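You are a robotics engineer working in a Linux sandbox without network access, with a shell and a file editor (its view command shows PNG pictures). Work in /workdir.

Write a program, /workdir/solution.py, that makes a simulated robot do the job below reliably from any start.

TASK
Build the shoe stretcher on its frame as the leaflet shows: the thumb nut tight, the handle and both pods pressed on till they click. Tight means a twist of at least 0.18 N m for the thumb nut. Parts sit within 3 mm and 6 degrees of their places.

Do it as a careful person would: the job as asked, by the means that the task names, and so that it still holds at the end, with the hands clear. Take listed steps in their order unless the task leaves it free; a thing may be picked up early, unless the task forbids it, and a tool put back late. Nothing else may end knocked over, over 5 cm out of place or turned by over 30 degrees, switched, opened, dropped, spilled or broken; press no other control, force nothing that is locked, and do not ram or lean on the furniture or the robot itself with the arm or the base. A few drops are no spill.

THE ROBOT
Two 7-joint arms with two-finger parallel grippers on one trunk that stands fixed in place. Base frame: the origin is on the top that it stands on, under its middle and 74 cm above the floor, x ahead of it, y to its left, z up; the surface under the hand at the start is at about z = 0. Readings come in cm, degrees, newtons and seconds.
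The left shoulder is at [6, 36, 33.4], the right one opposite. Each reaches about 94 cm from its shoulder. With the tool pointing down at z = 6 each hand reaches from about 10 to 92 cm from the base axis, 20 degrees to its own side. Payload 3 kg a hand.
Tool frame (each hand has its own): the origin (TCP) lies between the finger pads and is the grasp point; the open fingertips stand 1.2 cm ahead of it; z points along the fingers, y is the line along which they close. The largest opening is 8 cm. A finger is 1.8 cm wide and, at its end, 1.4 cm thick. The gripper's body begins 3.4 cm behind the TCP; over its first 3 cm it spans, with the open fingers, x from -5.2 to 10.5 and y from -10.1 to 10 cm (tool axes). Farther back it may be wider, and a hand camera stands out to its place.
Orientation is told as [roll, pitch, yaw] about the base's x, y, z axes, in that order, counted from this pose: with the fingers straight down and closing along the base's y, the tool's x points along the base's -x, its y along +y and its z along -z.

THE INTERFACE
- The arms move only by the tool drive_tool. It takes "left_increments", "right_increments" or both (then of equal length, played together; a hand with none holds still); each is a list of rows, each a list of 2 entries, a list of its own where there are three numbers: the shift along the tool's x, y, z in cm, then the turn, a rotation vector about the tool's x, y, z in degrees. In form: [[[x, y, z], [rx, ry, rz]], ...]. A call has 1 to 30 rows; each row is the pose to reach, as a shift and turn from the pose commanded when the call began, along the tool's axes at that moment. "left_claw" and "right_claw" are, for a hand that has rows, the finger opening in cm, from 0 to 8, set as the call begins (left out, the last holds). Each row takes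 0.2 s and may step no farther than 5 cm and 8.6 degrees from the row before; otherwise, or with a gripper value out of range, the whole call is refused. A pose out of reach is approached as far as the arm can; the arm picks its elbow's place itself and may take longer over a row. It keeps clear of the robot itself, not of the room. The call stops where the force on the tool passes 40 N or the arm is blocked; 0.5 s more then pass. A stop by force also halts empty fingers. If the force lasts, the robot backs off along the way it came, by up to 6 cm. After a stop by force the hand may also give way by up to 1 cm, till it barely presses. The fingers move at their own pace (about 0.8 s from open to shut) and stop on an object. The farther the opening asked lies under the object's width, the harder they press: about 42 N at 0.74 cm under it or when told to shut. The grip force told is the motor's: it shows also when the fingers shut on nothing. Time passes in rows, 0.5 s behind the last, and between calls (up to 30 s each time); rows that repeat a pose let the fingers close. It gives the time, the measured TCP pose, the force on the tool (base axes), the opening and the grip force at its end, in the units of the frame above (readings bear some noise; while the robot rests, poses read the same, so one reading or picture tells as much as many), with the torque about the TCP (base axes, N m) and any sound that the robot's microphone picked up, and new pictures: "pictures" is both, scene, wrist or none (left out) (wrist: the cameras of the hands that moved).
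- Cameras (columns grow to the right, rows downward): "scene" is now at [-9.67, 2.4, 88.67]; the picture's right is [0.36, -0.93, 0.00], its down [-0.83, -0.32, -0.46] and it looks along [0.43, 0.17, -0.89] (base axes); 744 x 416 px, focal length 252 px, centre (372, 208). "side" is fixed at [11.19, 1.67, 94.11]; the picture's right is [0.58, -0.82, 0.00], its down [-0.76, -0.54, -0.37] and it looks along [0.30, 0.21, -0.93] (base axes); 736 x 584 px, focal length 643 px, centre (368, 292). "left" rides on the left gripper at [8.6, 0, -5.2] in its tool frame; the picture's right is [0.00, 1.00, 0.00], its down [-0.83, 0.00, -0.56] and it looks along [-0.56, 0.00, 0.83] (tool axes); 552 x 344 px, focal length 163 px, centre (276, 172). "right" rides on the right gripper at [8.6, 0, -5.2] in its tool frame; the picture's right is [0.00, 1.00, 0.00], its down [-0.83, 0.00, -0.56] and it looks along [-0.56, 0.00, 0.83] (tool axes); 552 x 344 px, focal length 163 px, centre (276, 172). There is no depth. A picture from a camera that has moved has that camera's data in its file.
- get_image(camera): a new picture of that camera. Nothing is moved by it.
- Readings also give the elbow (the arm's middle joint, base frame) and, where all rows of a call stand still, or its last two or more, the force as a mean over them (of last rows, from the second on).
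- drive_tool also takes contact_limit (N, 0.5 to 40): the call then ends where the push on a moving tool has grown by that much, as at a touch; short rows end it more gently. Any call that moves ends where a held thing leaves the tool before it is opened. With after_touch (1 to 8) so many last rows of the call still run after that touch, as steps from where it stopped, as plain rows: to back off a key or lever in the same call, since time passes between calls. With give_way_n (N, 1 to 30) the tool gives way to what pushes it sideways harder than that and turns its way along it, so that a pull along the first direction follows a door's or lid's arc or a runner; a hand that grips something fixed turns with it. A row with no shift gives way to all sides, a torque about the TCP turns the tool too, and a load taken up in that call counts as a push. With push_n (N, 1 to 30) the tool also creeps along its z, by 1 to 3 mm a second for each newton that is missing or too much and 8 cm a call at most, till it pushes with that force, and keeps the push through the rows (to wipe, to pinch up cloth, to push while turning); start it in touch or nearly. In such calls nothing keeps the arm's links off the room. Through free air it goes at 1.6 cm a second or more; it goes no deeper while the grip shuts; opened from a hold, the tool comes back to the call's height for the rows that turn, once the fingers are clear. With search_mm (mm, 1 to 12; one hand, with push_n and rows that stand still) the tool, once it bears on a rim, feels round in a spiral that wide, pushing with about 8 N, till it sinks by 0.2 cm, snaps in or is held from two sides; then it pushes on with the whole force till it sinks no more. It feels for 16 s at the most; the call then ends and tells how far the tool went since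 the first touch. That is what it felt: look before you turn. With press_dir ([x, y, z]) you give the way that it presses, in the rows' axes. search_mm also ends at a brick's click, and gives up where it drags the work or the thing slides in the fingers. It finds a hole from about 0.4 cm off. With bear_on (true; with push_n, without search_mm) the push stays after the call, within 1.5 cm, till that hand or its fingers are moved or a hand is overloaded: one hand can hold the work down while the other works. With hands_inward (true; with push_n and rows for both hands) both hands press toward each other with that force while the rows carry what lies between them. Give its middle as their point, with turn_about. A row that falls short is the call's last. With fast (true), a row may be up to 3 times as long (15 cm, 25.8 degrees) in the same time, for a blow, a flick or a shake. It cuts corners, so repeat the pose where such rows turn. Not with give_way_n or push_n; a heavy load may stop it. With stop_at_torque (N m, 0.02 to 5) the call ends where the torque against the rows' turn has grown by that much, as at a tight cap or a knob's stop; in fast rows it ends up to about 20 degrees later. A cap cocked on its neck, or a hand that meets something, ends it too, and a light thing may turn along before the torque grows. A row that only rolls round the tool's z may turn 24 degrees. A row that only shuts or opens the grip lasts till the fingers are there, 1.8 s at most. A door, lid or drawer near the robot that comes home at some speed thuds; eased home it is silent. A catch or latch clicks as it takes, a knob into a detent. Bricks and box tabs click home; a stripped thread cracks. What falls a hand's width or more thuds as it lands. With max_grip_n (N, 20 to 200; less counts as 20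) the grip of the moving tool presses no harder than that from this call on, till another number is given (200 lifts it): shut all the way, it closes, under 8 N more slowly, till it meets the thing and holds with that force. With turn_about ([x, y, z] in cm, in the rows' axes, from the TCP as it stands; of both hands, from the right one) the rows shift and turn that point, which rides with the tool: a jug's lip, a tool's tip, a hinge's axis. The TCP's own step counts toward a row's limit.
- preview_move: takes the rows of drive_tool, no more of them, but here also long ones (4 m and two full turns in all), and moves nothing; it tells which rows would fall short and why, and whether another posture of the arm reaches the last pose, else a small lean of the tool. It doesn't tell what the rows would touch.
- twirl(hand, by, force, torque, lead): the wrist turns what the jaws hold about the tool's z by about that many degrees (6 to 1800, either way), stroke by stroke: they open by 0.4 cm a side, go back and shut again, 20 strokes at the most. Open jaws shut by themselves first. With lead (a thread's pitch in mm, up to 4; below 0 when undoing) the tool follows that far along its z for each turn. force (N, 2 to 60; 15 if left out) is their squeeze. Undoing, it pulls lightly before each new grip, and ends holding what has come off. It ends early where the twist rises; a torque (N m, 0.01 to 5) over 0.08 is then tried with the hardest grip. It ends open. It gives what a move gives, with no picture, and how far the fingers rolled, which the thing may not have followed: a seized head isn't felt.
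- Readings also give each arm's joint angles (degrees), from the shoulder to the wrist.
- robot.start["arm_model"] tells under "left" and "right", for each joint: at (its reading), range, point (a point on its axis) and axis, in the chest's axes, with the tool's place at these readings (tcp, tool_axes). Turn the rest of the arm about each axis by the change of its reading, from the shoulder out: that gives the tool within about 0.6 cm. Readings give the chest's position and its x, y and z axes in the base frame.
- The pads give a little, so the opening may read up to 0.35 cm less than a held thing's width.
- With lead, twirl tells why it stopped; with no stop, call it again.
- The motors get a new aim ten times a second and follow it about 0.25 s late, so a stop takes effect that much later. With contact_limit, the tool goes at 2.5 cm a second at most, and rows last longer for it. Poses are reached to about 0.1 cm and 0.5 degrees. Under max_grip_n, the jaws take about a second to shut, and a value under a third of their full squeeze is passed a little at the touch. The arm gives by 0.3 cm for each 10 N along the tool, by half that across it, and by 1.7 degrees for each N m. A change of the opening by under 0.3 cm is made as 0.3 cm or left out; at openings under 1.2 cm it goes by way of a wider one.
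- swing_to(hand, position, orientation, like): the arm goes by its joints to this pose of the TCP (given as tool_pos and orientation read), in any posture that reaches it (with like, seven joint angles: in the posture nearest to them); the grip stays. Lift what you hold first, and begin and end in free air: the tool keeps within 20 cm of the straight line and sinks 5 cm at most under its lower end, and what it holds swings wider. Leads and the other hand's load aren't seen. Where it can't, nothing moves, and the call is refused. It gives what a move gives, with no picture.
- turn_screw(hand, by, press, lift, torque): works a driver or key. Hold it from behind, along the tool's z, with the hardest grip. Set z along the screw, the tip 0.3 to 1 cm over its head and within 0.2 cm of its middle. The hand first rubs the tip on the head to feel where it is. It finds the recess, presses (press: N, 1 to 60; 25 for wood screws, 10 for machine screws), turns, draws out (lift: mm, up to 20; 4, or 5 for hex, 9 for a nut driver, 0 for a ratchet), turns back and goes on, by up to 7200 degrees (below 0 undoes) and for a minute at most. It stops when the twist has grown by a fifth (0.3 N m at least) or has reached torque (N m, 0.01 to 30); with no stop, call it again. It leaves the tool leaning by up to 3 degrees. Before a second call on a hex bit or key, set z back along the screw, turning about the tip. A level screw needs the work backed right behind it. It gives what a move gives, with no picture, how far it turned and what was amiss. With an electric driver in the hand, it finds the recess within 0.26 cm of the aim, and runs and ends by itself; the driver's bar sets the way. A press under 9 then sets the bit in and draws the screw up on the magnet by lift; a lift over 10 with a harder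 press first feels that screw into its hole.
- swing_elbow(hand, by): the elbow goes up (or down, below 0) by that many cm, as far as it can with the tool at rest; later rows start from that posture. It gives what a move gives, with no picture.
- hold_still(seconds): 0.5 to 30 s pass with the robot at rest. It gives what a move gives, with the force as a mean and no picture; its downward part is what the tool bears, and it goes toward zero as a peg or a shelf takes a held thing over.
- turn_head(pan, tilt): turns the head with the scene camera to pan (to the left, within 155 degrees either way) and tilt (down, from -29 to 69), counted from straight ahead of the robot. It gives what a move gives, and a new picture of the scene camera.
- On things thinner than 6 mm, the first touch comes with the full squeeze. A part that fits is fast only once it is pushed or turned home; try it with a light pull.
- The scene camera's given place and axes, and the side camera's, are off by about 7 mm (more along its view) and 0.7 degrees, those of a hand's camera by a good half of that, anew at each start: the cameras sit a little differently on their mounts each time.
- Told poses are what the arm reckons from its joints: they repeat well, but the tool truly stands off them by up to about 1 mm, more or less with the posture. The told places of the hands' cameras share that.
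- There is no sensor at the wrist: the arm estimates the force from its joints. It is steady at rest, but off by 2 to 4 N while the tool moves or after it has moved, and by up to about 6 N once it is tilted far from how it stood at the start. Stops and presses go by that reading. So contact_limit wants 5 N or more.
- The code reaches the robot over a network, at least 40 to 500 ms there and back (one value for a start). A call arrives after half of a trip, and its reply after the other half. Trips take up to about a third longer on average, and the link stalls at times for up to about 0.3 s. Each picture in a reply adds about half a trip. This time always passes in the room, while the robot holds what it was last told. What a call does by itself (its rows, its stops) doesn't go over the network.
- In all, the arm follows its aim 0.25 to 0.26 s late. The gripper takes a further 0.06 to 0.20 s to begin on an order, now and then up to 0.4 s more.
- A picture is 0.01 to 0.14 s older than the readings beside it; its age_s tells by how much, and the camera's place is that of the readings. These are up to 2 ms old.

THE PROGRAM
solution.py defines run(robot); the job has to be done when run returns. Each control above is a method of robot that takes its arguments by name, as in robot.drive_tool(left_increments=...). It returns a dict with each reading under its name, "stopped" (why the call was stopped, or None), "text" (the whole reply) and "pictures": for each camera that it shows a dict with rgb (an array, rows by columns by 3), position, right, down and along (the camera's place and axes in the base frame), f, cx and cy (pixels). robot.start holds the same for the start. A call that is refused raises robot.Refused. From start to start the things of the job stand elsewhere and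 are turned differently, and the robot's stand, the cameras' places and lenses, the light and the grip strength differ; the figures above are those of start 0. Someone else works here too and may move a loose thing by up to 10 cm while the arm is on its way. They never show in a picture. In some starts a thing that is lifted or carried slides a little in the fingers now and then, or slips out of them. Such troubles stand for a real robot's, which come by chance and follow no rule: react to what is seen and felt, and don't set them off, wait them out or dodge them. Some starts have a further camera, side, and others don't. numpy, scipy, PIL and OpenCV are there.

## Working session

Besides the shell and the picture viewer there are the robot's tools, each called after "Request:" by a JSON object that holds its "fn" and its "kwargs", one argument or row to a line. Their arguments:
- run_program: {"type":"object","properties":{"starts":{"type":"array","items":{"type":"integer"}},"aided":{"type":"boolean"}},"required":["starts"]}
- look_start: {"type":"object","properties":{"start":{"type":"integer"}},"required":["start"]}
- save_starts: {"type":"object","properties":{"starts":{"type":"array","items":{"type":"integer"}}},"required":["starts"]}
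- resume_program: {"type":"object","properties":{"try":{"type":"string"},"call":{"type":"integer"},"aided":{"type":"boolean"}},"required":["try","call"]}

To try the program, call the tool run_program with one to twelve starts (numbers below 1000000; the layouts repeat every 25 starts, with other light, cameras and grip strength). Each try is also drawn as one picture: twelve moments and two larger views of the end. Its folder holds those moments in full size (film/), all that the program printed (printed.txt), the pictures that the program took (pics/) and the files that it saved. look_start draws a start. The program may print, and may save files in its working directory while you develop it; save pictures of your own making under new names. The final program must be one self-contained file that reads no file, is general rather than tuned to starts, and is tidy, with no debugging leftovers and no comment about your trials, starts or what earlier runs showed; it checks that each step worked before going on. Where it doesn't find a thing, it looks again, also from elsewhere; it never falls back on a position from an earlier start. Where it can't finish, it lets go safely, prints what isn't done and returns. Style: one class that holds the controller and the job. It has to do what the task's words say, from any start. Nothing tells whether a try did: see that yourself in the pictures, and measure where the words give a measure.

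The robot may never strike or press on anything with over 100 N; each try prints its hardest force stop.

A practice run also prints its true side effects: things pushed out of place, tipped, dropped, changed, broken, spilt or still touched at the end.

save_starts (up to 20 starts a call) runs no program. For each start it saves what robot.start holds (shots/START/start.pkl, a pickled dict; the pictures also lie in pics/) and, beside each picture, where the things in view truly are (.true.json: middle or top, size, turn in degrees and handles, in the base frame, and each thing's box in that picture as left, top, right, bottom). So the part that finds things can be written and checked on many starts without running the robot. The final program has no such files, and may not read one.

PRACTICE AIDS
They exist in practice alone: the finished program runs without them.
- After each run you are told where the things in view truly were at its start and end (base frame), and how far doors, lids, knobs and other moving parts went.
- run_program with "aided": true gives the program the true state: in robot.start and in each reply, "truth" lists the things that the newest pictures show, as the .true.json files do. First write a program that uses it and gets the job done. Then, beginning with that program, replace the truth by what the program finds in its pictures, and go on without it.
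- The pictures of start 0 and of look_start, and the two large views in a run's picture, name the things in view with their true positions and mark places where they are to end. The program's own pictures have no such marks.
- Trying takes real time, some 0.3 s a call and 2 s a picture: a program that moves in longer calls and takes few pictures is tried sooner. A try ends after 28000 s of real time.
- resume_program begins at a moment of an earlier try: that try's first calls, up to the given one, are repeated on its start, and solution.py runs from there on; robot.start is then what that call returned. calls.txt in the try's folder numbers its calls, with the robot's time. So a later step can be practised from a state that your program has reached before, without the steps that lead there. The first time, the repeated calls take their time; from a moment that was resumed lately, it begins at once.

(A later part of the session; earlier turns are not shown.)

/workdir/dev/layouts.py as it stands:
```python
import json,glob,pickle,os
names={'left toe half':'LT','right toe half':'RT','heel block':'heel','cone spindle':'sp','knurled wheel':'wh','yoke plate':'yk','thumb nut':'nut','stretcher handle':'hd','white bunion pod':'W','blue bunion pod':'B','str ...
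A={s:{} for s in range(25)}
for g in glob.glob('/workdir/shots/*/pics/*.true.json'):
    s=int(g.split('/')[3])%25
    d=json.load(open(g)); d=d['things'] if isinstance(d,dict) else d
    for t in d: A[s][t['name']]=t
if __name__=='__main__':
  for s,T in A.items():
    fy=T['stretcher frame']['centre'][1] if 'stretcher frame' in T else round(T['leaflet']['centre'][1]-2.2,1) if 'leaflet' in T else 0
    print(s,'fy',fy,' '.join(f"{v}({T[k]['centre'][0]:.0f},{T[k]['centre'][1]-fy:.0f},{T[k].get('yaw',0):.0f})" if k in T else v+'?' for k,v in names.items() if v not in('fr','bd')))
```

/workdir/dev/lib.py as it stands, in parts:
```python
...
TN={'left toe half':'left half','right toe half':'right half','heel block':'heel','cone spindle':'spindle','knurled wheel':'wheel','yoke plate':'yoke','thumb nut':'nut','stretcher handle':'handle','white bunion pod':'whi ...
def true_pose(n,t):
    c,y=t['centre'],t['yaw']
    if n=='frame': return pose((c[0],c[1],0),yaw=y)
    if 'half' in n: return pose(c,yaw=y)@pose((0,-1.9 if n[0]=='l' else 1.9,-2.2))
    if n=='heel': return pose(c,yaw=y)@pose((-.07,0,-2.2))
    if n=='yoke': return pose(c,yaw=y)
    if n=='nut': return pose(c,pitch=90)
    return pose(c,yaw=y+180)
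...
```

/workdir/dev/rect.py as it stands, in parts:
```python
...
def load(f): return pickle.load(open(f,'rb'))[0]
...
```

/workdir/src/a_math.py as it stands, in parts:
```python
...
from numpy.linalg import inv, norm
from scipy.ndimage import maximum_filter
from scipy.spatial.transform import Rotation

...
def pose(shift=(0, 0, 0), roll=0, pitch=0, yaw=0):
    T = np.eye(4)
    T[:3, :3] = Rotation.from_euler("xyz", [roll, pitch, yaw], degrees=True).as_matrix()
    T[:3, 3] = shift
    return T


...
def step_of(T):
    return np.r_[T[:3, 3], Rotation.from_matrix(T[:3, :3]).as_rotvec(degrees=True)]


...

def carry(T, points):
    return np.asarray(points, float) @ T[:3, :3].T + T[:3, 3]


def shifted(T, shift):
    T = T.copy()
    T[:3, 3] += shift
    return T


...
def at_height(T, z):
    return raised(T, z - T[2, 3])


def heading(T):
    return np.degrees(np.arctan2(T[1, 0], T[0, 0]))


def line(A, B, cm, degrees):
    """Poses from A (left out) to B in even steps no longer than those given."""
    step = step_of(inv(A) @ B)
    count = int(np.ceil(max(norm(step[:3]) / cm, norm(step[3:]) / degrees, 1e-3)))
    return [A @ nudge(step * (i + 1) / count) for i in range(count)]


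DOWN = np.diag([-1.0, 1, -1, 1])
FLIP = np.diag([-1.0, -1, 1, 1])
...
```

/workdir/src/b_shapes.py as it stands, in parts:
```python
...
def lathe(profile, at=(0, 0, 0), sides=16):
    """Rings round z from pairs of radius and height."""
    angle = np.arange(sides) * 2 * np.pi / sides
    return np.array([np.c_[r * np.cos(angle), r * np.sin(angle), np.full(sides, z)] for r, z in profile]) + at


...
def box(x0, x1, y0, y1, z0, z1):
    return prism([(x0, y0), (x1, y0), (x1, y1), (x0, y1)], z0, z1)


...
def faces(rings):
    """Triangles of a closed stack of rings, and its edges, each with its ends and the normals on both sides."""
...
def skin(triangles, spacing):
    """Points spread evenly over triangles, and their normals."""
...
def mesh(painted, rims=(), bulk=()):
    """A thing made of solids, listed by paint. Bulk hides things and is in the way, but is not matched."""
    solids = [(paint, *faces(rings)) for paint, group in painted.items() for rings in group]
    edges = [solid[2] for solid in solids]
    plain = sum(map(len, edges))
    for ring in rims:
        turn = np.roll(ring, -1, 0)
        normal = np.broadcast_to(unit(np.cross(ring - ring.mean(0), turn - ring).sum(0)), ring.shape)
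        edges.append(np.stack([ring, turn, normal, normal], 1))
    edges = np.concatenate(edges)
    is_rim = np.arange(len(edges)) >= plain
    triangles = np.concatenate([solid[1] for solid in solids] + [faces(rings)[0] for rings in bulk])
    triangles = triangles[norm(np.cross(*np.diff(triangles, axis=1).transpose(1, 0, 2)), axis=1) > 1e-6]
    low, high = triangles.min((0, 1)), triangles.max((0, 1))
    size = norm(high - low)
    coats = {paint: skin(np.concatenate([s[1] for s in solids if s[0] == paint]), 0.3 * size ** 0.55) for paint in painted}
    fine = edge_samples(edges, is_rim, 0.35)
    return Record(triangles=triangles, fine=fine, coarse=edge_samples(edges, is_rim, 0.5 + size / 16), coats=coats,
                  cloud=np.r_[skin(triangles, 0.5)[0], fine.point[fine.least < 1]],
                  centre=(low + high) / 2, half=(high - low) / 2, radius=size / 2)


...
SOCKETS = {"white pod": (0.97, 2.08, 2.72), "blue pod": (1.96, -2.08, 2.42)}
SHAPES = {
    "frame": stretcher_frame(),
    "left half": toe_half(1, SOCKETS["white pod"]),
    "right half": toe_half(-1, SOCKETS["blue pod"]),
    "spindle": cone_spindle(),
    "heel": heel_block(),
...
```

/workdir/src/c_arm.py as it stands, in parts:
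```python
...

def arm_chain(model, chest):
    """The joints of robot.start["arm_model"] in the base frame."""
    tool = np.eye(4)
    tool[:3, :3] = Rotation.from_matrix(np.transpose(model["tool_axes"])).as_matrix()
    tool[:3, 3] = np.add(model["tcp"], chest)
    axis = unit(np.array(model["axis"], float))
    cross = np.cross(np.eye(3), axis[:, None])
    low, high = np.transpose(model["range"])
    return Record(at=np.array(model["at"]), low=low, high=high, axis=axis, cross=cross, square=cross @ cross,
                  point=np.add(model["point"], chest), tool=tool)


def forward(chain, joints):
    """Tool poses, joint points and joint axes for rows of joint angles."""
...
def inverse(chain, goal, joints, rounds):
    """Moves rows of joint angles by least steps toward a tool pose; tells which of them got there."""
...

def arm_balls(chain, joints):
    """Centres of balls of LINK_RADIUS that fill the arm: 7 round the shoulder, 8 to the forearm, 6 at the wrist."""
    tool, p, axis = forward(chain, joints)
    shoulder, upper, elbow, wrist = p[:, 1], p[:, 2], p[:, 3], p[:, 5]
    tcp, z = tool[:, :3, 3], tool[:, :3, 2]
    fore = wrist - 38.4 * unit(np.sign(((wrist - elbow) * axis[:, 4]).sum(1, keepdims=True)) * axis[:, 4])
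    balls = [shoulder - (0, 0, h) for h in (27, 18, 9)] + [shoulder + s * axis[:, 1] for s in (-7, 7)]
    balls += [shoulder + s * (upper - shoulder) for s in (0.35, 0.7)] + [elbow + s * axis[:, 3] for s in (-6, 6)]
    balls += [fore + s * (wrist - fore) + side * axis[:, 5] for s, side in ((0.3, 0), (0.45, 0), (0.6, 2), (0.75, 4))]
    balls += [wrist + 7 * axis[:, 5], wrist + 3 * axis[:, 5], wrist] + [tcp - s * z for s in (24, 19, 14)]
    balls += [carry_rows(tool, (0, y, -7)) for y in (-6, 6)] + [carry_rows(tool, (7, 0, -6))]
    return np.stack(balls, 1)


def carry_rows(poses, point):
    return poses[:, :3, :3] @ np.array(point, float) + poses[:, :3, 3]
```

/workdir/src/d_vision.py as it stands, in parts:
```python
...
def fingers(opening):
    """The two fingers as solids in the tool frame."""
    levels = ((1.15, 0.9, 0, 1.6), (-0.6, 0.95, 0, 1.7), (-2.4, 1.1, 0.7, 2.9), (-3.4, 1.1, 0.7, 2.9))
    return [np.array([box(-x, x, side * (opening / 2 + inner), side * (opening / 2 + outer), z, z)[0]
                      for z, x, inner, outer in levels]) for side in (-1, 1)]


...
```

```bash
cd /workdir; cat /tmp/a.py | head -60; python - <<'E'
import pickle
d=pickle.load(open('/tmp/col.pk','rb')); print(type(d),len(d)); 
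try: print(d[0] if isinstance(d,(list,tuple)) and len(d)>5 else [getattr(x,'shape',x) for x in d])
except Exception as e: print(e)
E
cat dev/t_col.py | head -40
```

```text
exec(open('src/a_math.py').read()); exec(open('src/c_arm.py').read())
import pickle
from scipy.optimize import least_squares
log=pickle.load(open('runs/017_start2/limits.pkl','rb')); S=pickle.load(open('shots/2/start.pkl','rb'))
ch=arm_chain(S['arm_model']['left'],S['chest position'])
np.set_printoptions(precision=1,suppress=True,linewidth=200)
def balls(joints,x):
    tool, p, axis = forward(ch, joints)
    shoulder, upper, elbow, wrist = p[:, 1], p[:, 2], p[:, 3], p[:, 5]
    tcp, z = tool[:, :3, 3], tool[:, :3, 2]
    along=np.sign(((wrist - elbow) * axis[:, 4]).sum(1, keepdims=True)) * axis[:, 4]
    b=[shoulder - (0, 0, h) for h in (27, 21,15, 9)] + [shoulder + s * axis[:, 1] for s in (-6, 6)]
    b+=[wrist-s*along+t*axis[:,5] for s,t in ((28,0),(22,0),(15,x[0]),(8,x[1]),(0,x[2]),(0,0))]
    b+=[tcp - s * z for s in (24, 19, 14)]
    b+=[carry_rows(tool,c) for c in ((0,-7,-6.5),(0,7,-6.5),(8,0,-6),(-2,0,-7),(0,-3.5,-1),(0,3.5,-1))]
    return np.stack(b,1)
q=np.array([l['q'] for l in log]); hit=np.array([bool(l['why']) and 'body' in l['why'][0] and not l['stopped'] for l in log])
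r0=np.array([8,6.5,6.5,6.5,6.5,6.5, 6,5.5,4,4,5,5, 5,5,4.5, 4,4,2.5,3.5,2.5,2.5])
for sgn in (1,-1):
    x0=np.r_[r0,2,np.array([5,7,7])*sgn]
    def gaps(x,ret=False):
        b=balls(q,x[22:]); d=norm(b[:,:6,None]-b[:,None,6:],axis=3)-x[:6,None]-x[6:21]-x[21]
        d=d.reshape(len(q),-1)
        return (d.min(1),d.argmin(1)) if ret else d.min(1)
    f=lambda x:np.r_[np.where(hit,gaps(x),np.minimum(gaps(x),0)),(x-x0)*.25]
    r=least_squares(f,x0,loss='soft_l1'); print(r.cost,r.x); g,k=gaps(r.x,True); print(g[hit]); print([(i//15,i%15+6) for i in k[hit].tolist()]); print(g[~hit])
<class 'dict'> 13
[('steel', 'frame'), ('wood', 'left half'), ('wood', 'right half'), ('steel', 'spindle'), ('brass', 'spindle'), ('brass', 'nut'), ('white', 'white pod'), ('blue', 'blue pod'), ('table', ''), ('wood', 'heel'), ('black', 'handle'), ('red', 'wheel'), ('steel', 'yoke')]
exec(open('/workdir/dev/lib.py').read())
DB=pickle.load(open('/workdir/dev/db.pk','rb')); S={}
def tints(v):
    logs=np.log(cv2.GaussianBlur(v.image,(0,0),.8)+12)
    r,g,b=cv2.split(logs); t=cv2.merge([(r+g+b)/3,r-b,r+b-2*g])
    top=t[:215:4,60:-60:4].reshape(-1,3); lo,hi=np.percentile(top[:,1],[40,80]); ref=np.median(top[(top[:,1]>=lo)&(top[:,1]<=hi)],0)
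    t=t-ref; return t,ref
for s in DB:
    views,mount,tr=load_survey(f'/workdir/runs/019_start{s}/survey.pkl'); M,W=DB[s]
    for v in views[1:]:
        v.camera=v.tool@M; t,ref=tints(v); eye=v.camera[:3,3]
        for n,T in W.items():
            for paint,(p,nr) in SHAPES[n].coats.items():
                P=carry(T,p); ok=((unit(eye-P)*(nr@T[:3,:3].T)).sum(1)>.45)&(norm(P-eye,axis=1)<38); uv=project(v,P); ok&=sample(v.free,uv)>.9
                if ok.sum()>1: S.setdefault((paint,n),{}).setdefault(s,[]).append(sample(t,uv[ok]))
        P=np.random.uniform((12,W['frame'][1,3]-26,0),(53,W['frame'][1,3]+33,0),(300,3)); uv=project(v,P); ok=(sample(v.free,uv)>.9)&(norm(P-eye,axis=1)<38)
        S.setdefault(('table',''),{}).setdefault(s,[]).append(sample(t,uv[ok]))
    print(s,ref,end=' ')
print()
for k,d in S.items():
    a=np.concatenate([np.concatenate(x) for x in d.values()]); med=np.array([np.median(np.concatenate(x),0) for x in d.values()])
    print(k,'pct10',np.percentile(a,10,0),'med',np.median(a,0),'pct90',np.percentile(a,90,0),'| start min',med.min(0),'max',med.max(0))
pickle.dump(S,open('/tmp/col.pk','wb'))
im=np.full((800,1600,3),255,np.uint8); col={'table':(120,120,120),'wood':(0,120,255),'steel':(200,200,0),'brass':(0,200,200),'red':(0,0,255),'black':(0,0,0),'white':(255,0,255),'blue':(255,0,0)}
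for (p,n),d in sorted(S.items(),key=lambda x:x[0][0]!='table'):
    a=np.concatenate([np.concatenate(x) for x in d.values()]); a=a[np.random.permutation(len(a))[:4000 if p=='table' else 700]]
    for l,u,w in a: cv2.circle(im,(int(450+u*220),int(600-w*400)),1,col[p],-1); cv2.circle(im,(int(1250+u*220),int(400-l*220)),1,col[p],-1)
cv2.imwrite('/workdir/pics/v1.png',im)
```

```bash
cd /workdir; python - <<'E'
s=open('src/c_arm.py').read()
s=s[:s.index('def arm_balls')]
s+='''def arm_balls(chain, joints):
    """Centres of the balls that fill the arm's column (COLUMN_RADII) and its forearm and hand (LIMB_RADII)."""
    tool, point, axis = forward(chain, joints)
    shoulder, wrist = point[:, 1], point[:, 5]
    column = [shoulder - (0, 0, h) for h in (27, 21, 15, 9)] + [shoulder + s * axis[:, 1] for s in (-6, 6)]
    limb = [wrist + back * axis[:, 4] - aside * axis[:, 5] for back, aside in ((28, 0), (22, 0), (15, 5), (8, 6.6), (0, 7), (0, 0))]
    hand = [(0, 0, -24), (0, 0, -19), (0, 0, -14), (0, -7, -6.5), (0, 7, -6.5), (8, 0, -6), (0, -3.5, -1), (0, 3.5, -1)]
    return np.stack(column, 1), np.concatenate([np.stack(limb, 1), carry(tool, hand)], 1)


def postures(chain, tool):
    """Different sets of joint angles that reach a tool pose."""
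    x, y, _ = tool[:3, 3] - chain.point[0]
    bearing = np.degrees(np.arctan2(y, x))
    seeds = [(swing - bearing, 0, -swing, 120, 0, 60, roll) for swing in range(-75, 76, 25) for roll in (-160, -45, 70)]
    joints, there = inverse(chain, tool, np.clip(seeds, chain.low, chain.high), 14)
    return joints[there]
'''
s=s.replace('''
def arm_chain''','''
COLUMN_RADII = np.array([9.6, 9.6, 6.7, 5.3, 8.1, 8.3])
LIMB_RADII = np.array([6, 5.5, 4, 2.9, 4.9, 7.2, 5, 5, 4.5, 4.2, 4.2, 1.8, 3, 3])


def arm_chain''',1)
open('src/c_arm.py','w').write(s)
s=open('src/a_math.py').read()
s=s.replace('''def carry(T, points):
    return np.asarray(points, float) @ T[:3, :3].T + T[:3, 3]
''','''def carry(T, points):
    """Points moved by a pose, or by each of a row of poses."""
    shift = T[:3, 3] if T.ndim == 2 else T[:, None, :3, 3]
    return np.asarray(points, float) @ T[..., :3, :3].swapaxes(-1, -2) + shift
''')
s=s.replace("from scipy.ndimage import maximum_filter\n","")
open('src/a_math.py','w').write(s)
s=open('src/b_shapes.py').read()
s=s.replace("cloud=np.r_[skin(triangles, 0.5)[0], fine.point[fine.least < 1]],","cloud=np.r_[skin(triangles, 0.16)[0], fine.point], hull=np.r_[skin(triangles, 0.7)[0], fine.point[fine.least < 1]],")
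open('src/b_shapes.py','w').write(s)
E
cat > src/e_parts.py <<'E'

# ---------------------------------------------------------------- how the parts are held and where they go

def grips(point, width, slack, yaw=0, leans=(0,), rolls=(0,), cost=0, firm=True):
    """Tool poses in a part's axes, with the camera on either side. A leaning tool keeps its lowest corner as high."""
    found = []
    for lean, roll, flip in product(leans, rolls, (np.eye(4), FLIP)):
        lift = 0.9 * np.sin(np.radians(abs(lean))) - 1.2 * (1 - np.cos(np.radians(lean)))
        tool = pose(np.add(point, (0, 0, lift)), yaw=yaw) @ pose(roll=roll) @ pose(pitch=lean) @ DOWN @ flip
        found.append(Record(tool=tool, width=width, opening=min(width + slack, 8), firm=firm,
                            cost=cost + abs(lean) / 12 + abs(roll) / 3))
    return found


def spins(step, ends=(0,)):
    return [pose(roll=roll, yaw=yaw) for roll in range(0, 360, step) for yaw in ends]


def part(seat, run_in, grips, stances, alike=(np.eye(4),), way=(0, 0, -1), proud=0):
    """Seat and way are in the frame's axes. The part starts run_in before its seat and may be let go proud of it."""
    return Record(seat=seat, run_in=run_in, grips=grips, stances=np.array(stances), alike=np.array(alike),
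                  way=np.array(way, float), proud=proud)


LEANS = (0, -15, 15, -30, 30, -45, 45)
UPRIGHT = [np.eye(4)]


def half_part(side, tail):
    holds = grips((tail[0], side * 1.35, tail[1]), 2.1, 2.2, leans=(0, -12, 12), rolls=(0, -6, 6))
    for x, y, z, width in ((-2.6, 1.65, 3.4, 3.3), (0.3, 1.9, 2.3, 3.7), (2.8, 1.75, 1.9, 3.5)):
        holds += grips((x, side * y, z), width, 2, leans=LEANS[:5], rolls=(0, -7, 7), cost=1, firm=False)
    return part(pose((6.36, side * 0.42, 1.4)), 5.5, holds, UPRIGHT, proud=3)


def pod_part(name, side):
    holds = grips((-1.15, 0, 0.55), 1.5, 1.3, leans=(-12, -16), cost=-1)
    holds += grips((-0.3, 0, 0.58), 1.5, 1.1, leans=LEANS, firm=False)
    for yaw in (30, 60, 90, 120, 150):
        holds += grips((-0.15, 0, 0.58), 2, 1.1, yaw, LEANS, cost=3, firm=False)
    seat = pose(np.add((6.36, side * 0.42, 1.67), SOCKETS[name]), pitch=90)
    return part(seat, 1.8, holds, [pose((0, 0, 0.8))], spins(10), proud=0.5)


NUT_ON_TABLE = pose((0, 0, 0.7), pitch=90)
NUT_GRIPS = grips((0, 0, 1.5), 2.4, 1.2) + grips((0, 0, 1.4), 2.4, 1.0, leans=LEANS, cost=0.5, firm=False)

PARTS = {
    "left half": half_part(1, (-6.3, 3)),
    "right half": half_part(-1, (-6.7, 3.2)),
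    "spindle": part(pose((-6.53, 0, 3.8)), 2.4, grips((0.4, 0, 0.62), 0.7, 1.8, leans=LEANS[:5]),
                    [pose((0, 0, 2.65)), pose((0, 0, 0.75), pitch=-2.4)], spins(15)),
    "heel": part(pose((-7.33, 0, 1.4)), 4.8,
                 grips((1.2, 0, 3.2), 5.3, 2.2, leans=LEANS[:5]) + grips((1.2, 0, 4.2), 5.1, 2.2, leans=LEANS[:5], cost=1)
                 + grips((0.3, 0, 4.2), 5.1, 2.2, 90, LEANS[:5], cost=1, firm=False), UPRIGHT),
    "yoke": part(pose((3.06, 0, 5.95)), 1.7,
                 grips((-1.2, 0, 0.8), 4.5, 1.5, leans=(0, -12, 12), rolls=(0, -5, 5))
                 + grips((0, 0, 0.95), 3.8, 1.5, 90, cost=2), [pose((0, 0, 1.75)), pose((0, 0, 0.15))], proud=0.3),
    "nut": part(pose((4.12, 0, 6.8), pitch=90), 1.6,
                [Record(**{**vars(grip), "tool": inv(NUT_ON_TABLE) @ grip.tool}) for grip in NUT_GRIPS], [NUT_ON_TABLE], spins(15)),
    "wheel": part(pose((-12.38, 0, 3.8)), 4.4, grips((0, 0, 0.5), 3.7, 1.5, leans=LEANS[:3]),
                  [pose((0, 0, 3.4)), pose((0, 0, 1.92))], spins(15, (0, 180)), (1, 0, 0)),
    "handle": part(pose((-15.8, 0, 3.8)), 2.6, grips((-0.6, 0, 0.82), 2.3, 1.4, leans=LEANS[:5]),
                   [pose((0, 0, 2.58)), pose((0, 0, 1.23))], spins(15), (1, 0, 0)),
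    "white pod": pod_part("white pod", 1),
    "blue pod": pod_part("blue pod", -1),
}
E
cat > src/f_plan.py <<'E'

# ---------------------------------------------------------------- keeping clear

CELL = 0.25
SPOTS = np.mgrid[-15:95:CELL, -70:115:CELL].transpose(1, 2, 0)
MAST = (1.6, 0.8)
SHOULDERS = ((6, 36), (6, -36))

HAND = np.concatenate([skin(faces(rings)[0], 0.9)[0] for rings in (
    box(-2.2, 2.2, -10.2, 10.2, -4.4, -3.4), box(-3.2, 3.2, -10.2, 10.2, -10, -4.4), box(-5.2, -3.2, -1.6, 1.6, -9, -4.4),
    box(3.2, 7.2, -1.6, 1.6, -9, -5), box(7.2, 10.5, -1.6, 1.6, -8, -4.2), lathe([(4.6, -20), (4.6, -10)]))]
    + [np.linspace((x, -y, z), (x, y, z), 17) for x, y, z in
       ((-2.2, 10.2, -3.4), (2.2, 10.2, -3.4), (-3.2, 10.2, -4.4), (3.2, 10.2, -4.4), (-5.2, 1.6, -4.4), (10.5, 1.6, -4.2))])
FINGERS = np.concatenate([np.r_[skin(faces(rings)[0], 0.35)[0], rings[0]] for rings in fingers(0)])
FINGER_SIDES = np.outer(np.repeat([-0.5, 0.5], len(FINGERS) // 2), (0, 1, 0))


def cells(points):
    index = np.clip(np.round((points[..., :2] - SPOTS[0, 0]) / CELL).astype(int), 0, np.subtract(SPOTS.shape[:2], 1))
    return index[..., 0], index[..., 1]


def terrain(world):
    """A map of heights: the things, the leaflet behind the frame, the work places on both sides and the robot."""
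    along, across = carry(inv(world["frame"]), np.insert(SPOTS, 2, 0, axis=2))[..., :2].transpose(2, 0, 1)
    leaflets = (np.abs(along + 2.2) < 21.5) | (along > 31) | (along < -37)
    heights = np.clip(1.4 * (across - 18.3), 0, 27) * leaflets
    heights = np.maximum(heights, np.select([along < -52, along < -38, along > 29.5], [7, 1.5, 2.4], 0)).astype(np.float32)
    heights[norm(SPOTS - MAST, axis=2) < 5] = 100
    for name, T in world.items():
        points = carry(T, SHAPES[name].cloud)
        np.maximum.at(heights, cells(points), np.float32(points[:, 2]))
    ground = Record(heights=heights, grown={}, for_arm=cv2.dilate(heights, disc(6)))
    for shoulder in SHOULDERS:
        heights[norm(SPOTS - shoulder, axis=2) < 7.5] = 42
    return ground


def disc(radius):
    reach = int(radius / CELL)
    return np.uint8(np.hypot(*np.mgrid[-reach:reach + 1, -reach:reach + 1]) <= reach + 0.3)


def headroom(ground, tools, points, aside):
    """For each tool pose, how high points that ride with it stay over all that lies within aside of them."""
    if aside not in ground.grown:
        ground.grown[aside] = cv2.dilate(ground.heights, disc(aside))
    points = carry(tools, points)
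    return (points[..., 2] - ground.grown[aside][cells(points)]).min(1)


def cramp(ground, tools, grip, opening, allowance=0):
    """A cost for how tightly the hand fits at each tool pose; infinite where it doesn't."""
    cost = np.full(len(tools), np.inf)
    rows = np.flatnonzero((tools[:, 2, 2] < -0.15) & (np.abs(tools[:, 2, 1]) < 0.52))
    tips = np.concatenate([FINGERS + width * FINGER_SIDES for width in (grip.width, opening)])
    for price, finger_gap, hand_gap in ((6, 0, 0.25), (3, 0.25, 0.5), (1, 0.25, 1), (0, 0.5, 1.5)):
        rows = rows[headroom(ground, tools[rows], HAND, hand_gap) > 0.15 + hand_gap / 2]
        rows = rows[headroom(ground, tools[rows], tips, finger_gap * (not allowance)) > 0.04 - allowance]
        cost[rows] = price + 8 * np.abs(tools[rows, 2, 1])
    return cost


def leeway(chain, ground, joints):
    """For rows of joint angles, about how many cm the arm is from its limits, from itself and from the room."""
    column, limb = arm_balls(chain, joints)
    own = norm(column[:, :, None] - limb[:, None], axis=3) - COLUMN_RADII[:, None] - LIMB_RADII
    room = limb[:, :8, 2] - LIMB_RADII[:8] - ground.for_arm[cells(limb[:, :8])]
    limits = np.minimum(joints - chain.low, chain.high - joints) / 5 - 1
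    return np.minimum.reduce([own.min((1, 2)), room.min(1), limits.min(1)])


def follow(chain, ground, joints, path):
    """The least leeway of each posture while the tool follows a path; below zero where it can't."""
    least = np.full(len(joints), 3.0)
    for tool in path:
        if not (least > 0).any():
            break
        joints, there = inverse(chain, tool, joints, 2)
        least = np.where(there, np.minimum(least, leeway(chain, ground, joints)), -9)
    return least


def ways(ground, A, B, opening, load=np.zeros((0, 3))):
    """Paths from over A to over B that stay as low as the hand and its load allow, the plainest first."""
    yaw = (heading(B @ pose(yaw=90)) - heading(A @ pose(yaw=90)) + 180) % 360 - 180
    tilt = step_of(inv(A) @ pose(yaw=-yaw) @ B)[3:]
    shift = B[:3, 3] - A[:3, 3]
    points = np.r_[HAND, FINGERS + opening * FINGER_SIDES, load]
    for turn_at, turn in product((None, 0.5, 1, 0), [yaw] + [yaw - np.copysign(360, yaw)] * (abs(yaw) > 30)):
        corners = np.array([(0, 0), (1, 1)] if turn_at is None else [(0, 0), (turn_at, 0), (turn_at, 1), (1, 1)], float)
        steps = (np.diff(corners, axis=0) * (norm(shift) / 3, (abs(turn) + norm(tilt)) / 8)).max(1)
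        marks = np.r_[0, np.cumsum(steps + 1e-6)]
        at = np.linspace(0, marks[-1], 2 * int(np.ceil(marks[-1])) + 1)
        moved, turned = (np.interp(at, marks, share)[:, None] for share in corners.T)
        path = np.tile(A, (len(at), 1, 1))
        path[:, :3, :3] = (Rotation.from_euler("z", turned * turn, degrees=True).as_matrix() @ A[:3, :3]
                           @ Rotation.from_rotvec(turned * tilt, degrees=True).as_matrix())
        path[:, :3, 3] += moved * shift
        needed = path[:, 2, 3] + np.maximum(0, 0.9 - headroom(ground, path, points, 1.25))
        gaps = np.abs(np.subtract.outer(np.arange(len(at)), np.arange(len(at))))
        path[:, 2, 3] = (needed - 1.2 * np.maximum(gaps - 2, 0)).max(1)
        if path[:, 2, 3].max() < max(A[2, 3], B[2, 3], 25) + 1:
            yield list(path[::2])


def through(*poses):
    """Rows along straight lines through poses, the first left out."""
    return [row for A, B in zip(poses, poses[1:]) for row in line(A, B, 4.5, 8.4)]


# ---------------------------------------------------------------- choosing a move

def choices(name, world, ends, mounting):
    """Pairs of tool poses that take a part and put it down in one of the poses ends, the best first."""
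    item = PARTS[name]
    ground = terrain({other: T for other, T in world.items() if other != name})
    found = []
    for grip in item.grips:
        if grip.firm or not mounting:
            takes, puts = world[name] @ item.alike @ grip.tool, ends @ grip.tool
            take_costs = cramp(ground, takes, grip, grip.opening)
            if np.isfinite(take_costs).any():
                put_costs = cramp(ground, puts, grip, grip.width + 0.8, item.proud * mounting)
                turns = np.degrees(np.arccos(np.clip((np.einsum("aij,bij->ab", takes[:, :3, :3], puts[:, :3, :3]) - 1) / 2, -1, 1)))
                costs = grip.cost + take_costs[:, None] + put_costs + turns / 90
                found += [Record(cost=costs[i, j], grip=grip, take=takes[i], put=puts[j]) for i, j in np.argwhere(np.isfinite(costs))]
    return ground, sorted(found, key=lambda move: move.cost)


def first_move(chain, name, world, ends, run_in, mounting):
    """The best move that the arm can make in one go, with its path; run_in leads to the end pose."""
    ground, moves = choices(name, world, ends, mounting)
    known = {}

    def usable(tool):
        key = tool.round(2).tobytes()
        if key not in known:
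            joints = postures(chain, tool)
            known[key] = joints[leeway(chain, ground, joints) > 0.3] if len(joints) else joints
        return known[key]

    reachable = (move for move in moves if len(usable(move.take)) and len(usable(move.put)))
    for move, _ in zip(reachable, range(25)):
        before = shifted(move.put, -run_in)
        load = carry(inv(move.grip.tool), SHAPES[name].hull)
        for way in ways(ground, move.take, before, move.grip.width, load):
            move.path = through(move.take, *way, before, move.put)
            if follow(chain, ground, usable(move.take), move.path).max() > 0.3:
                return move
    return None


def seat_of(name, world):
    return world["frame"] @ PARTS[name].seat


def mounting_move(chain, name, world):
    item = PARTS[name]
    return first_move(chain, name, world, seat_of(name, world) @ item.alike, world["frame"][:3, :3] @ item.way * item.run_in, True)


def staging_move(chain, name, world):
    """A move to the roomiest place near by."""
    heights = terrain({other: T for other, T in world.items() if other != name}).heights
    low, high = (cv2.distanceTransform(np.uint8(heights < top), cv2.DIST_L2, 5) * CELL for top in (0.1, 4.5))
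    merit = (np.minimum(low - SHAPES[name].radius, 5) + np.minimum(high, 14) / 2 - norm(SPOTS - world[name][:2, 3], axis=2) / 12
             - np.maximum(np.abs(norm(SPOTS - chain.point[0, :2], axis=2) - 40) - 14, 0) - np.maximum(18 - SPOTS[..., 0], 0))
    spot = np.r_[SPOTS.reshape(-1, 2)[merit.argmax()], 0]
    stance = shifted(PARTS[name].stances[-1], -SHAPES[name].centre * (1, 1, 0))
    ends = np.array([pose(spot, yaw=yaw) @ stance for yaw in range(0, 360, 20)])
    return first_move(chain, name, world, ends, np.array([0, 0, -2.0]), False)
E
cat > dev/t_plan.py <<'E'
exec(open('/workdir/dev/lib.py').read())
from layouts import A
S=pickle.load(open('/workdir/shots/0/start.pkl','rb')); chain=arm_chain(S['arm_model']['left'],S['chest position'])
def layout(s):
    W={TN[k]:true_pose(TN[k],t) for k,t in A[s].items() if k in TN}
    if 'frame' not in W: W['frame']=pose((36.5,{16:29.8,20:39.8,24:39.8}[s],0),yaw=-90)
    W['rest']=at_height(W['spindle'],0); W['board']=at_height(W['yoke'],0); W['wheel']=W['board']@pose((-6.4,0,3.4))
    return W
def desc(m): return '%.1f'%m.cost+(' [%s > %s n%d]'%(ori(m.take),ori(m.put),len(m.path)) if V else '')
def ori(T): return ','.join('%d'%round(x) for x in Rotation.from_matrix((T@DOWN)[:3,:3]).as_euler('xyz',degrees=True))
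if __name__=='__main__':
  V=len(sys.argv)>2
  for s in eval(sys.argv[1]):
    W=layout(s); o=[]; t=time.time()
    for n in PARTS:
        m=mounting_move(chain,n,W)
        if m: o.append(n[:2]+' '+desc(m))
        else:
            m=staging_move(chain,n,W)
            if m:
                W[n]=m.put@inv(m.grip.tool); m2=mounting_move(chain,n,W); o.append(n[:2]+' STAGE '+desc(m)+(' '+desc(m2) if m2 else ' XXX2'))
            else: o.append(n[:2]+' XXX')
        W[n]=seat_of(n,W)
    print(s,' | '.join(o),'%.0fs'%(time.time()-t),flush=True)
E
export OMP_NUM_THREADS=1; python - <<'E'
import sys; sys.path.insert(0,'dev')
from layouts import A
for s in (16,20,24): print({k:v['centre'][:2] for k,v in A[s].items() if k in('leaflet','stretcher frame','fittings board','yoke plate')})
E
python dev/t_plan.py "[0,2]" v
```

```text
{'yoke plate': [49.0, 31.2], 'leaflet': [64.6, -33.0]}
{'yoke plate': [49.2, 41.6], 'leaflet': [64.6, -23.0]}
{'yoke plate': [48.0, 51.2], 'leaflet': [64.6, -13.0]}Traceback (most recent call last):
  File "/workdir/dev/t_plan.py", line 16, in <module>
    m=mounting_move(chain,n,W)
  File "/workdir/src/f_plan.py", line 160, in mounting_move
    return first_move(chain, name, world, seat_of(name, world) @ item.alike, world["frame"][:3, :3] @ item.way * item.run_in, True)
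  File "/workdir/src/f_plan.py", line 147, in first_move
    for way in ways(ground, move.take, before, move.grip.width, load):
               ~~~~^^^^^^^^^^^^^^^^^^^^^^^^^^^^^^^^^^^^^^^^^^^^^^^^^^
  File "/workdir/src/f_plan.py", line 90, in ways
    for turn_at, turn in product((None, 0.5, 1, 0), [yaw] + [yaw - np.copysign(360, yaw)] * (abs(yaw) > 30)):
                                                            ~~~~~~~~~~~~~~~~~~~~~~~~~~~~~~^~~~~~~~~~~~~~~~~
TypeError: can't multiply sequence by non-int of type 'numpy.bool'
```

```bash
cd /workdir; sed -i 's/\* (abs(yaw) > 30))/* int(abs(yaw) > 30))/' src/f_plan.py; sed -i 's/{16:29.8,20:39.8,24:39.8}/{16:19.8,20:29.8,24:39.8}/' dev/t_plan.py; export OMP_NUM_THREADS=1; python dev/t_plan.py "[0,2]" v
```

```text
0 le 0.3 [0,0,120 > 0,0,90 n9] | ri 0.3 [0,0,-121 > 0,0,-90 n10] | sp XXX | he 0.3 [0,0,-63 > 0,0,-90 n13] | yo XXX | nu XXX | wh 3.5 [16,-14,-92 > 0,-15,-90 n8] | ha XXX | wh STAGE 3.6 [0,30,70 > 0,30,60 n8] 3.5 [0,-12,60 > 0,78,-50 n29] | bl XXX 12s
2 le 0.1 [0,0,-79 > 0,0,-90 n10] | ri 0.1 [0,0,-98 > 0,0,-90 n10] | sp STAGE 1.3 [0,-15,-93 > 0,-17,-100 n13] XXX2 | he 1.1 [0,0,6 > 0,0,-90 n17] | yo 0.1 [0,0,-83 > 0,0,-90 n10] | nu 3.0 [0,0,0 > 0,0,0 n8] | wh 0.1 [0,0,-83 > 0,0,-90 n7] | ha XXX | wh STAGE 4.5 [0,30,169 > 0,30,80 n37] 2.6 [0,-12,80 > 0,78,-50 n44] | bl STAGE 0.0 [0,0,84 > 0,0,80 n5] XXX2 6s
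```

```bash
cd /workdir; cat > dev/t_dbg.py <<'E'
exec(open('/workdir/dev/t_plan.py').read().split("if __name__")[0])
s=int(sys.argv[1]); W=layout(s)
for n,it in PARTS.items():
    if any(a in n for a in sys.argv[2:]):
        g=terrain({k:T for k,T in W.items() if k!=n}); print(n)
        for grip in it.grips:
            if not grip.firm: continue
            o=[]
            for P,op,al in ((W[n],grip.opening,0),(seat_of(n,W),grip.width+.8,it.proud)):
                t=P@it.alike@grip.tool; c=cramp(g,t,grip,op,al); ok=np.flatnonzero((t[:,2,2]<-.15)&(np.abs(t[:,2,1])<.52))
                tips=np.concatenate([FINGERS+w*FINGER_SIDES for w in (grip.width,op)])
                h,f=headroom(g,t[ok],HAND,.25),headroom(g,t[ok],tips,0); k=np.argmax(np.minimum(h,f+al)-np.abs(t[ok,2,1])*3)
                o.append('c%.1f (%s) hand %.2f tips %.2f'%(c.min(),ori(t[ok[k]]),h[k],f[k]))
            print('  ',' > '.join(o))
    W[n]=seat_of(n,W)
E
export OMP_NUM_THREADS=1; python dev/t_dbg.py 0 yoke nut handle pod | awk 'NR<8 || NR>19'
```

```text
yoke
   cinf (0,0,-88) hand -0.58 tips 1.05 > c0.0 (0,0,-90) hand 3.25 tips -0.13
   cinf (0,0,92) hand -0.58 tips 1.05 > c0.0 (0,0,90) hand 3.25 tips -0.13
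   cinf (-5,0,-88) hand -1.83 tips 0.78 > cinf (-5,0,-90) hand 3.24 tips -0.34
   cinf (5,0,92) hand -1.83 tips 0.78 > cinf (5,0,90) hand 3.24 tips -0.33
   c6.7 (5,0,-88) hand 0.29 tips 0.76 > cinf (5,0,-90) hand 3.24 tips -0.33
   c6.7 (-5,0,92) hand 0.29 tips 0.77 > cinf (-5,0,90) hand 3.24 tips -0.33
   cinf (0,0,2) hand 0.83 tips -0.07 > c0.0 (0,0,0) hand 3.40 tips -0.07
   cinf (0,0,-178) hand 0.02 tips -0.17 > c0.0 (0,0,180) hand 3.40 tips -0.07
nut
   cinf (0,0,0) hand -0.60 tips 0.35 > c0.0 (0,0,-90) hand 4.19 tips 0.35
   cinf (0,0,0) hand -0.60 tips 0.35 > c0.0 (0,0,90) hand 4.20 tips 0.35
handle
   c0.0 (0,0,-103) hand 4.72 tips 0.17 > c0.0 (0,0,-90) hand 3.30 tips 1.87
   c0.0 (0,0,77) hand 4.72 tips 0.17 > c0.0 (0,0,90) hand 3.02 tips 1.87
   c0.0 (0,-15,-103) hand 4.91 tips 0.27 > c0.0 (0,-15,-90) hand 4.53 tips 1.90
   c0.0 (0,15,77) hand 4.89 tips 0.25 > c0.0 (0,15,90) hand 4.62 tips 1.90
   c0.0 (0,15,-103) hand 4.35 tips 0.17 > c0.0 (0,15,-90) hand 1.87 tips 2.14
   c0.0 (0,-15,77) hand 3.24 tips 0.17 > c6.0 (0,-15,90) hand 0.35 tips 2.19
   c3.0 (0,-30,-103) hand 2.02 tips 0.16 > c0.0 (0,-30,-90) hand 3.30 tips 1.93
   c0.0 (0,30,77) hand 4.92 tips 0.16 > c0.0 (0,30,90) hand 5.41 tips 1.93
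   c0.0 (0,30,-103) hand 4.15 tips 0.16 > c6.0 (0,30,-90) hand 0.32 tips 2.25
   c3.0 (0,-30,77) hand 0.98 tips 0.16 > cinf (0,-30,90) hand -2.50 tips 2.19
white pod
   cinf (0,-12,70) hand -2.36 tips -1.37 > c0.0 (0,78,-60) hand 0.83 tips -0.20
   cinf (-10,12,-112) hand 0.18 tips -0.31 > cinf (0,-78,90) hand -3.86 tips -0.36
   cinf (0,-16,70) hand -3.11 tips -1.53 > c0.0 (0,74,-40) hand 1.58 tips -0.19
   cinf (-10,16,-113) hand 0.02 tips -0.31 > cinf (0,-74,110) hand -3.40 tips -0.29
blue pod
   cinf (0,-12,-4) hand -0.55 tips 0.20 > c0.0 (0,78,-140) hand 1.07 tips -0.21
   cinf (0,12,176) hand -0.60 tips 0.20 > cinf (0,-78,90) hand -4.16 tips -0.43
   cinf (0,-16,-4) hand -0.43 tips 0.20 > c0.0 (0,74,-140) hand 1.45 tips -0.23
   cinf (0,16,176) hand -0.37 tips 0.20 > cinf (0,-74,70) hand -3.70 tips -0.34
```

```bash
cd /workdir; cat >> dev/t_plan.py <<'E'
E
cat > dev/t_dbg2.py <<'E'
exec(open('/workdir/dev/t_plan.py').read().split("if __name__")[0])
s=int(sys.argv[1]); W=layout(s)
def parts_of(g,j):
    column, limb = arm_balls(chain, j)
    own = norm(column[:, :, None] - limb[:, None], axis=3) - COLUMN_RADII[:, None] - LIMB_RADII
    room = limb[:, :8, 2] - LIMB_RADII[:8] - g.for_arm[cells(limb[:, :8])]
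    limits = np.minimum(j - chain.low, chain.high - j) / 5 - 1
    k=leeway(chain,g,j).argmax(); return 'q%s own %.1f room %.1f lim %.1f'%(j[k].round(),own[k].min(),room[k].min(),limits[k].min())
for n,it in PARTS.items():
    if any(a in n for a in sys.argv[2:]):
        g,moves=choices(n,W,seat_of(n,W)@it.alike,True); print(n,len(moves))
        for m in moves[:3]:
            print(' %.1f'%m.cost,ori(m.take),ori(m.put))
            for T in (m.take,m.put):
                j=postures(chain,T); print('    ',len(j),parts_of(g,j) if len(j) else '')
            before=shifted(m.put,-W['frame'][:3,:3]@it.way*it.run_in); load=carry(inv(m.grip.tool),SHAPES[n].hull)
            for way in ways(g,m.take,before,m.grip.width,load):
                p=through(m.take,*way,before,m.put); print('     way',len(p),np.array(p)[:,2,3].max().round(1),follow(chain,g,postures(chain,m.take),p).max().round(1),end='')
            print()
    W[n]=seat_of(n,W)
E
export OMP_NUM_THREADS=1; python dev/t_dbg2.py 0 handle blue
```

```text
handle 35
 0.1 0,0,-103 0,0,-90
     2 q[-114.  -19.  129.  170.   98.   15. -184.] own 3.6 room 13.5 lim -0.1
     21 q[ 101.  -33. -114.  162.  -84.   30.  -24.] own 3.2 room 12.9 lim 1.5
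     way 7 7.1 -9.0     way 9 7.1 -9.0     way 9 7.1 -9.0     way 9 7.1 -9.0
 0.1 0,0,77 0,0,90
     1 q[-94. -33. 115. 171. 100.  30.   0.] own 2.7 room 13.5 lim -0.3
     16 q[-84. -32. 115. 162.  83.  29.  42.] own 7.6 room 12.3 lim 1.5
     way 7 7.1 -9.0     way 9 7.1 -9.0     way 9 7.1 -9.0     way 9 7.1 -9.0
 1.4 0,-15,-103 0,-15,-90
     3 q[  53.   12.  -55.  170.   76.   25. -180.] own 3.4 room 14.9 lim -0.3
     21 q[  82.   21.  -64.  162.   86.   33. -153.] own 7.5 room 13.8 lim 1.4
     way 7 7.3 -9.0     way 9 7.3 -9.0     way 9 7.3 -9.0     way 9 7.3 -9.0
blue pod 0
```

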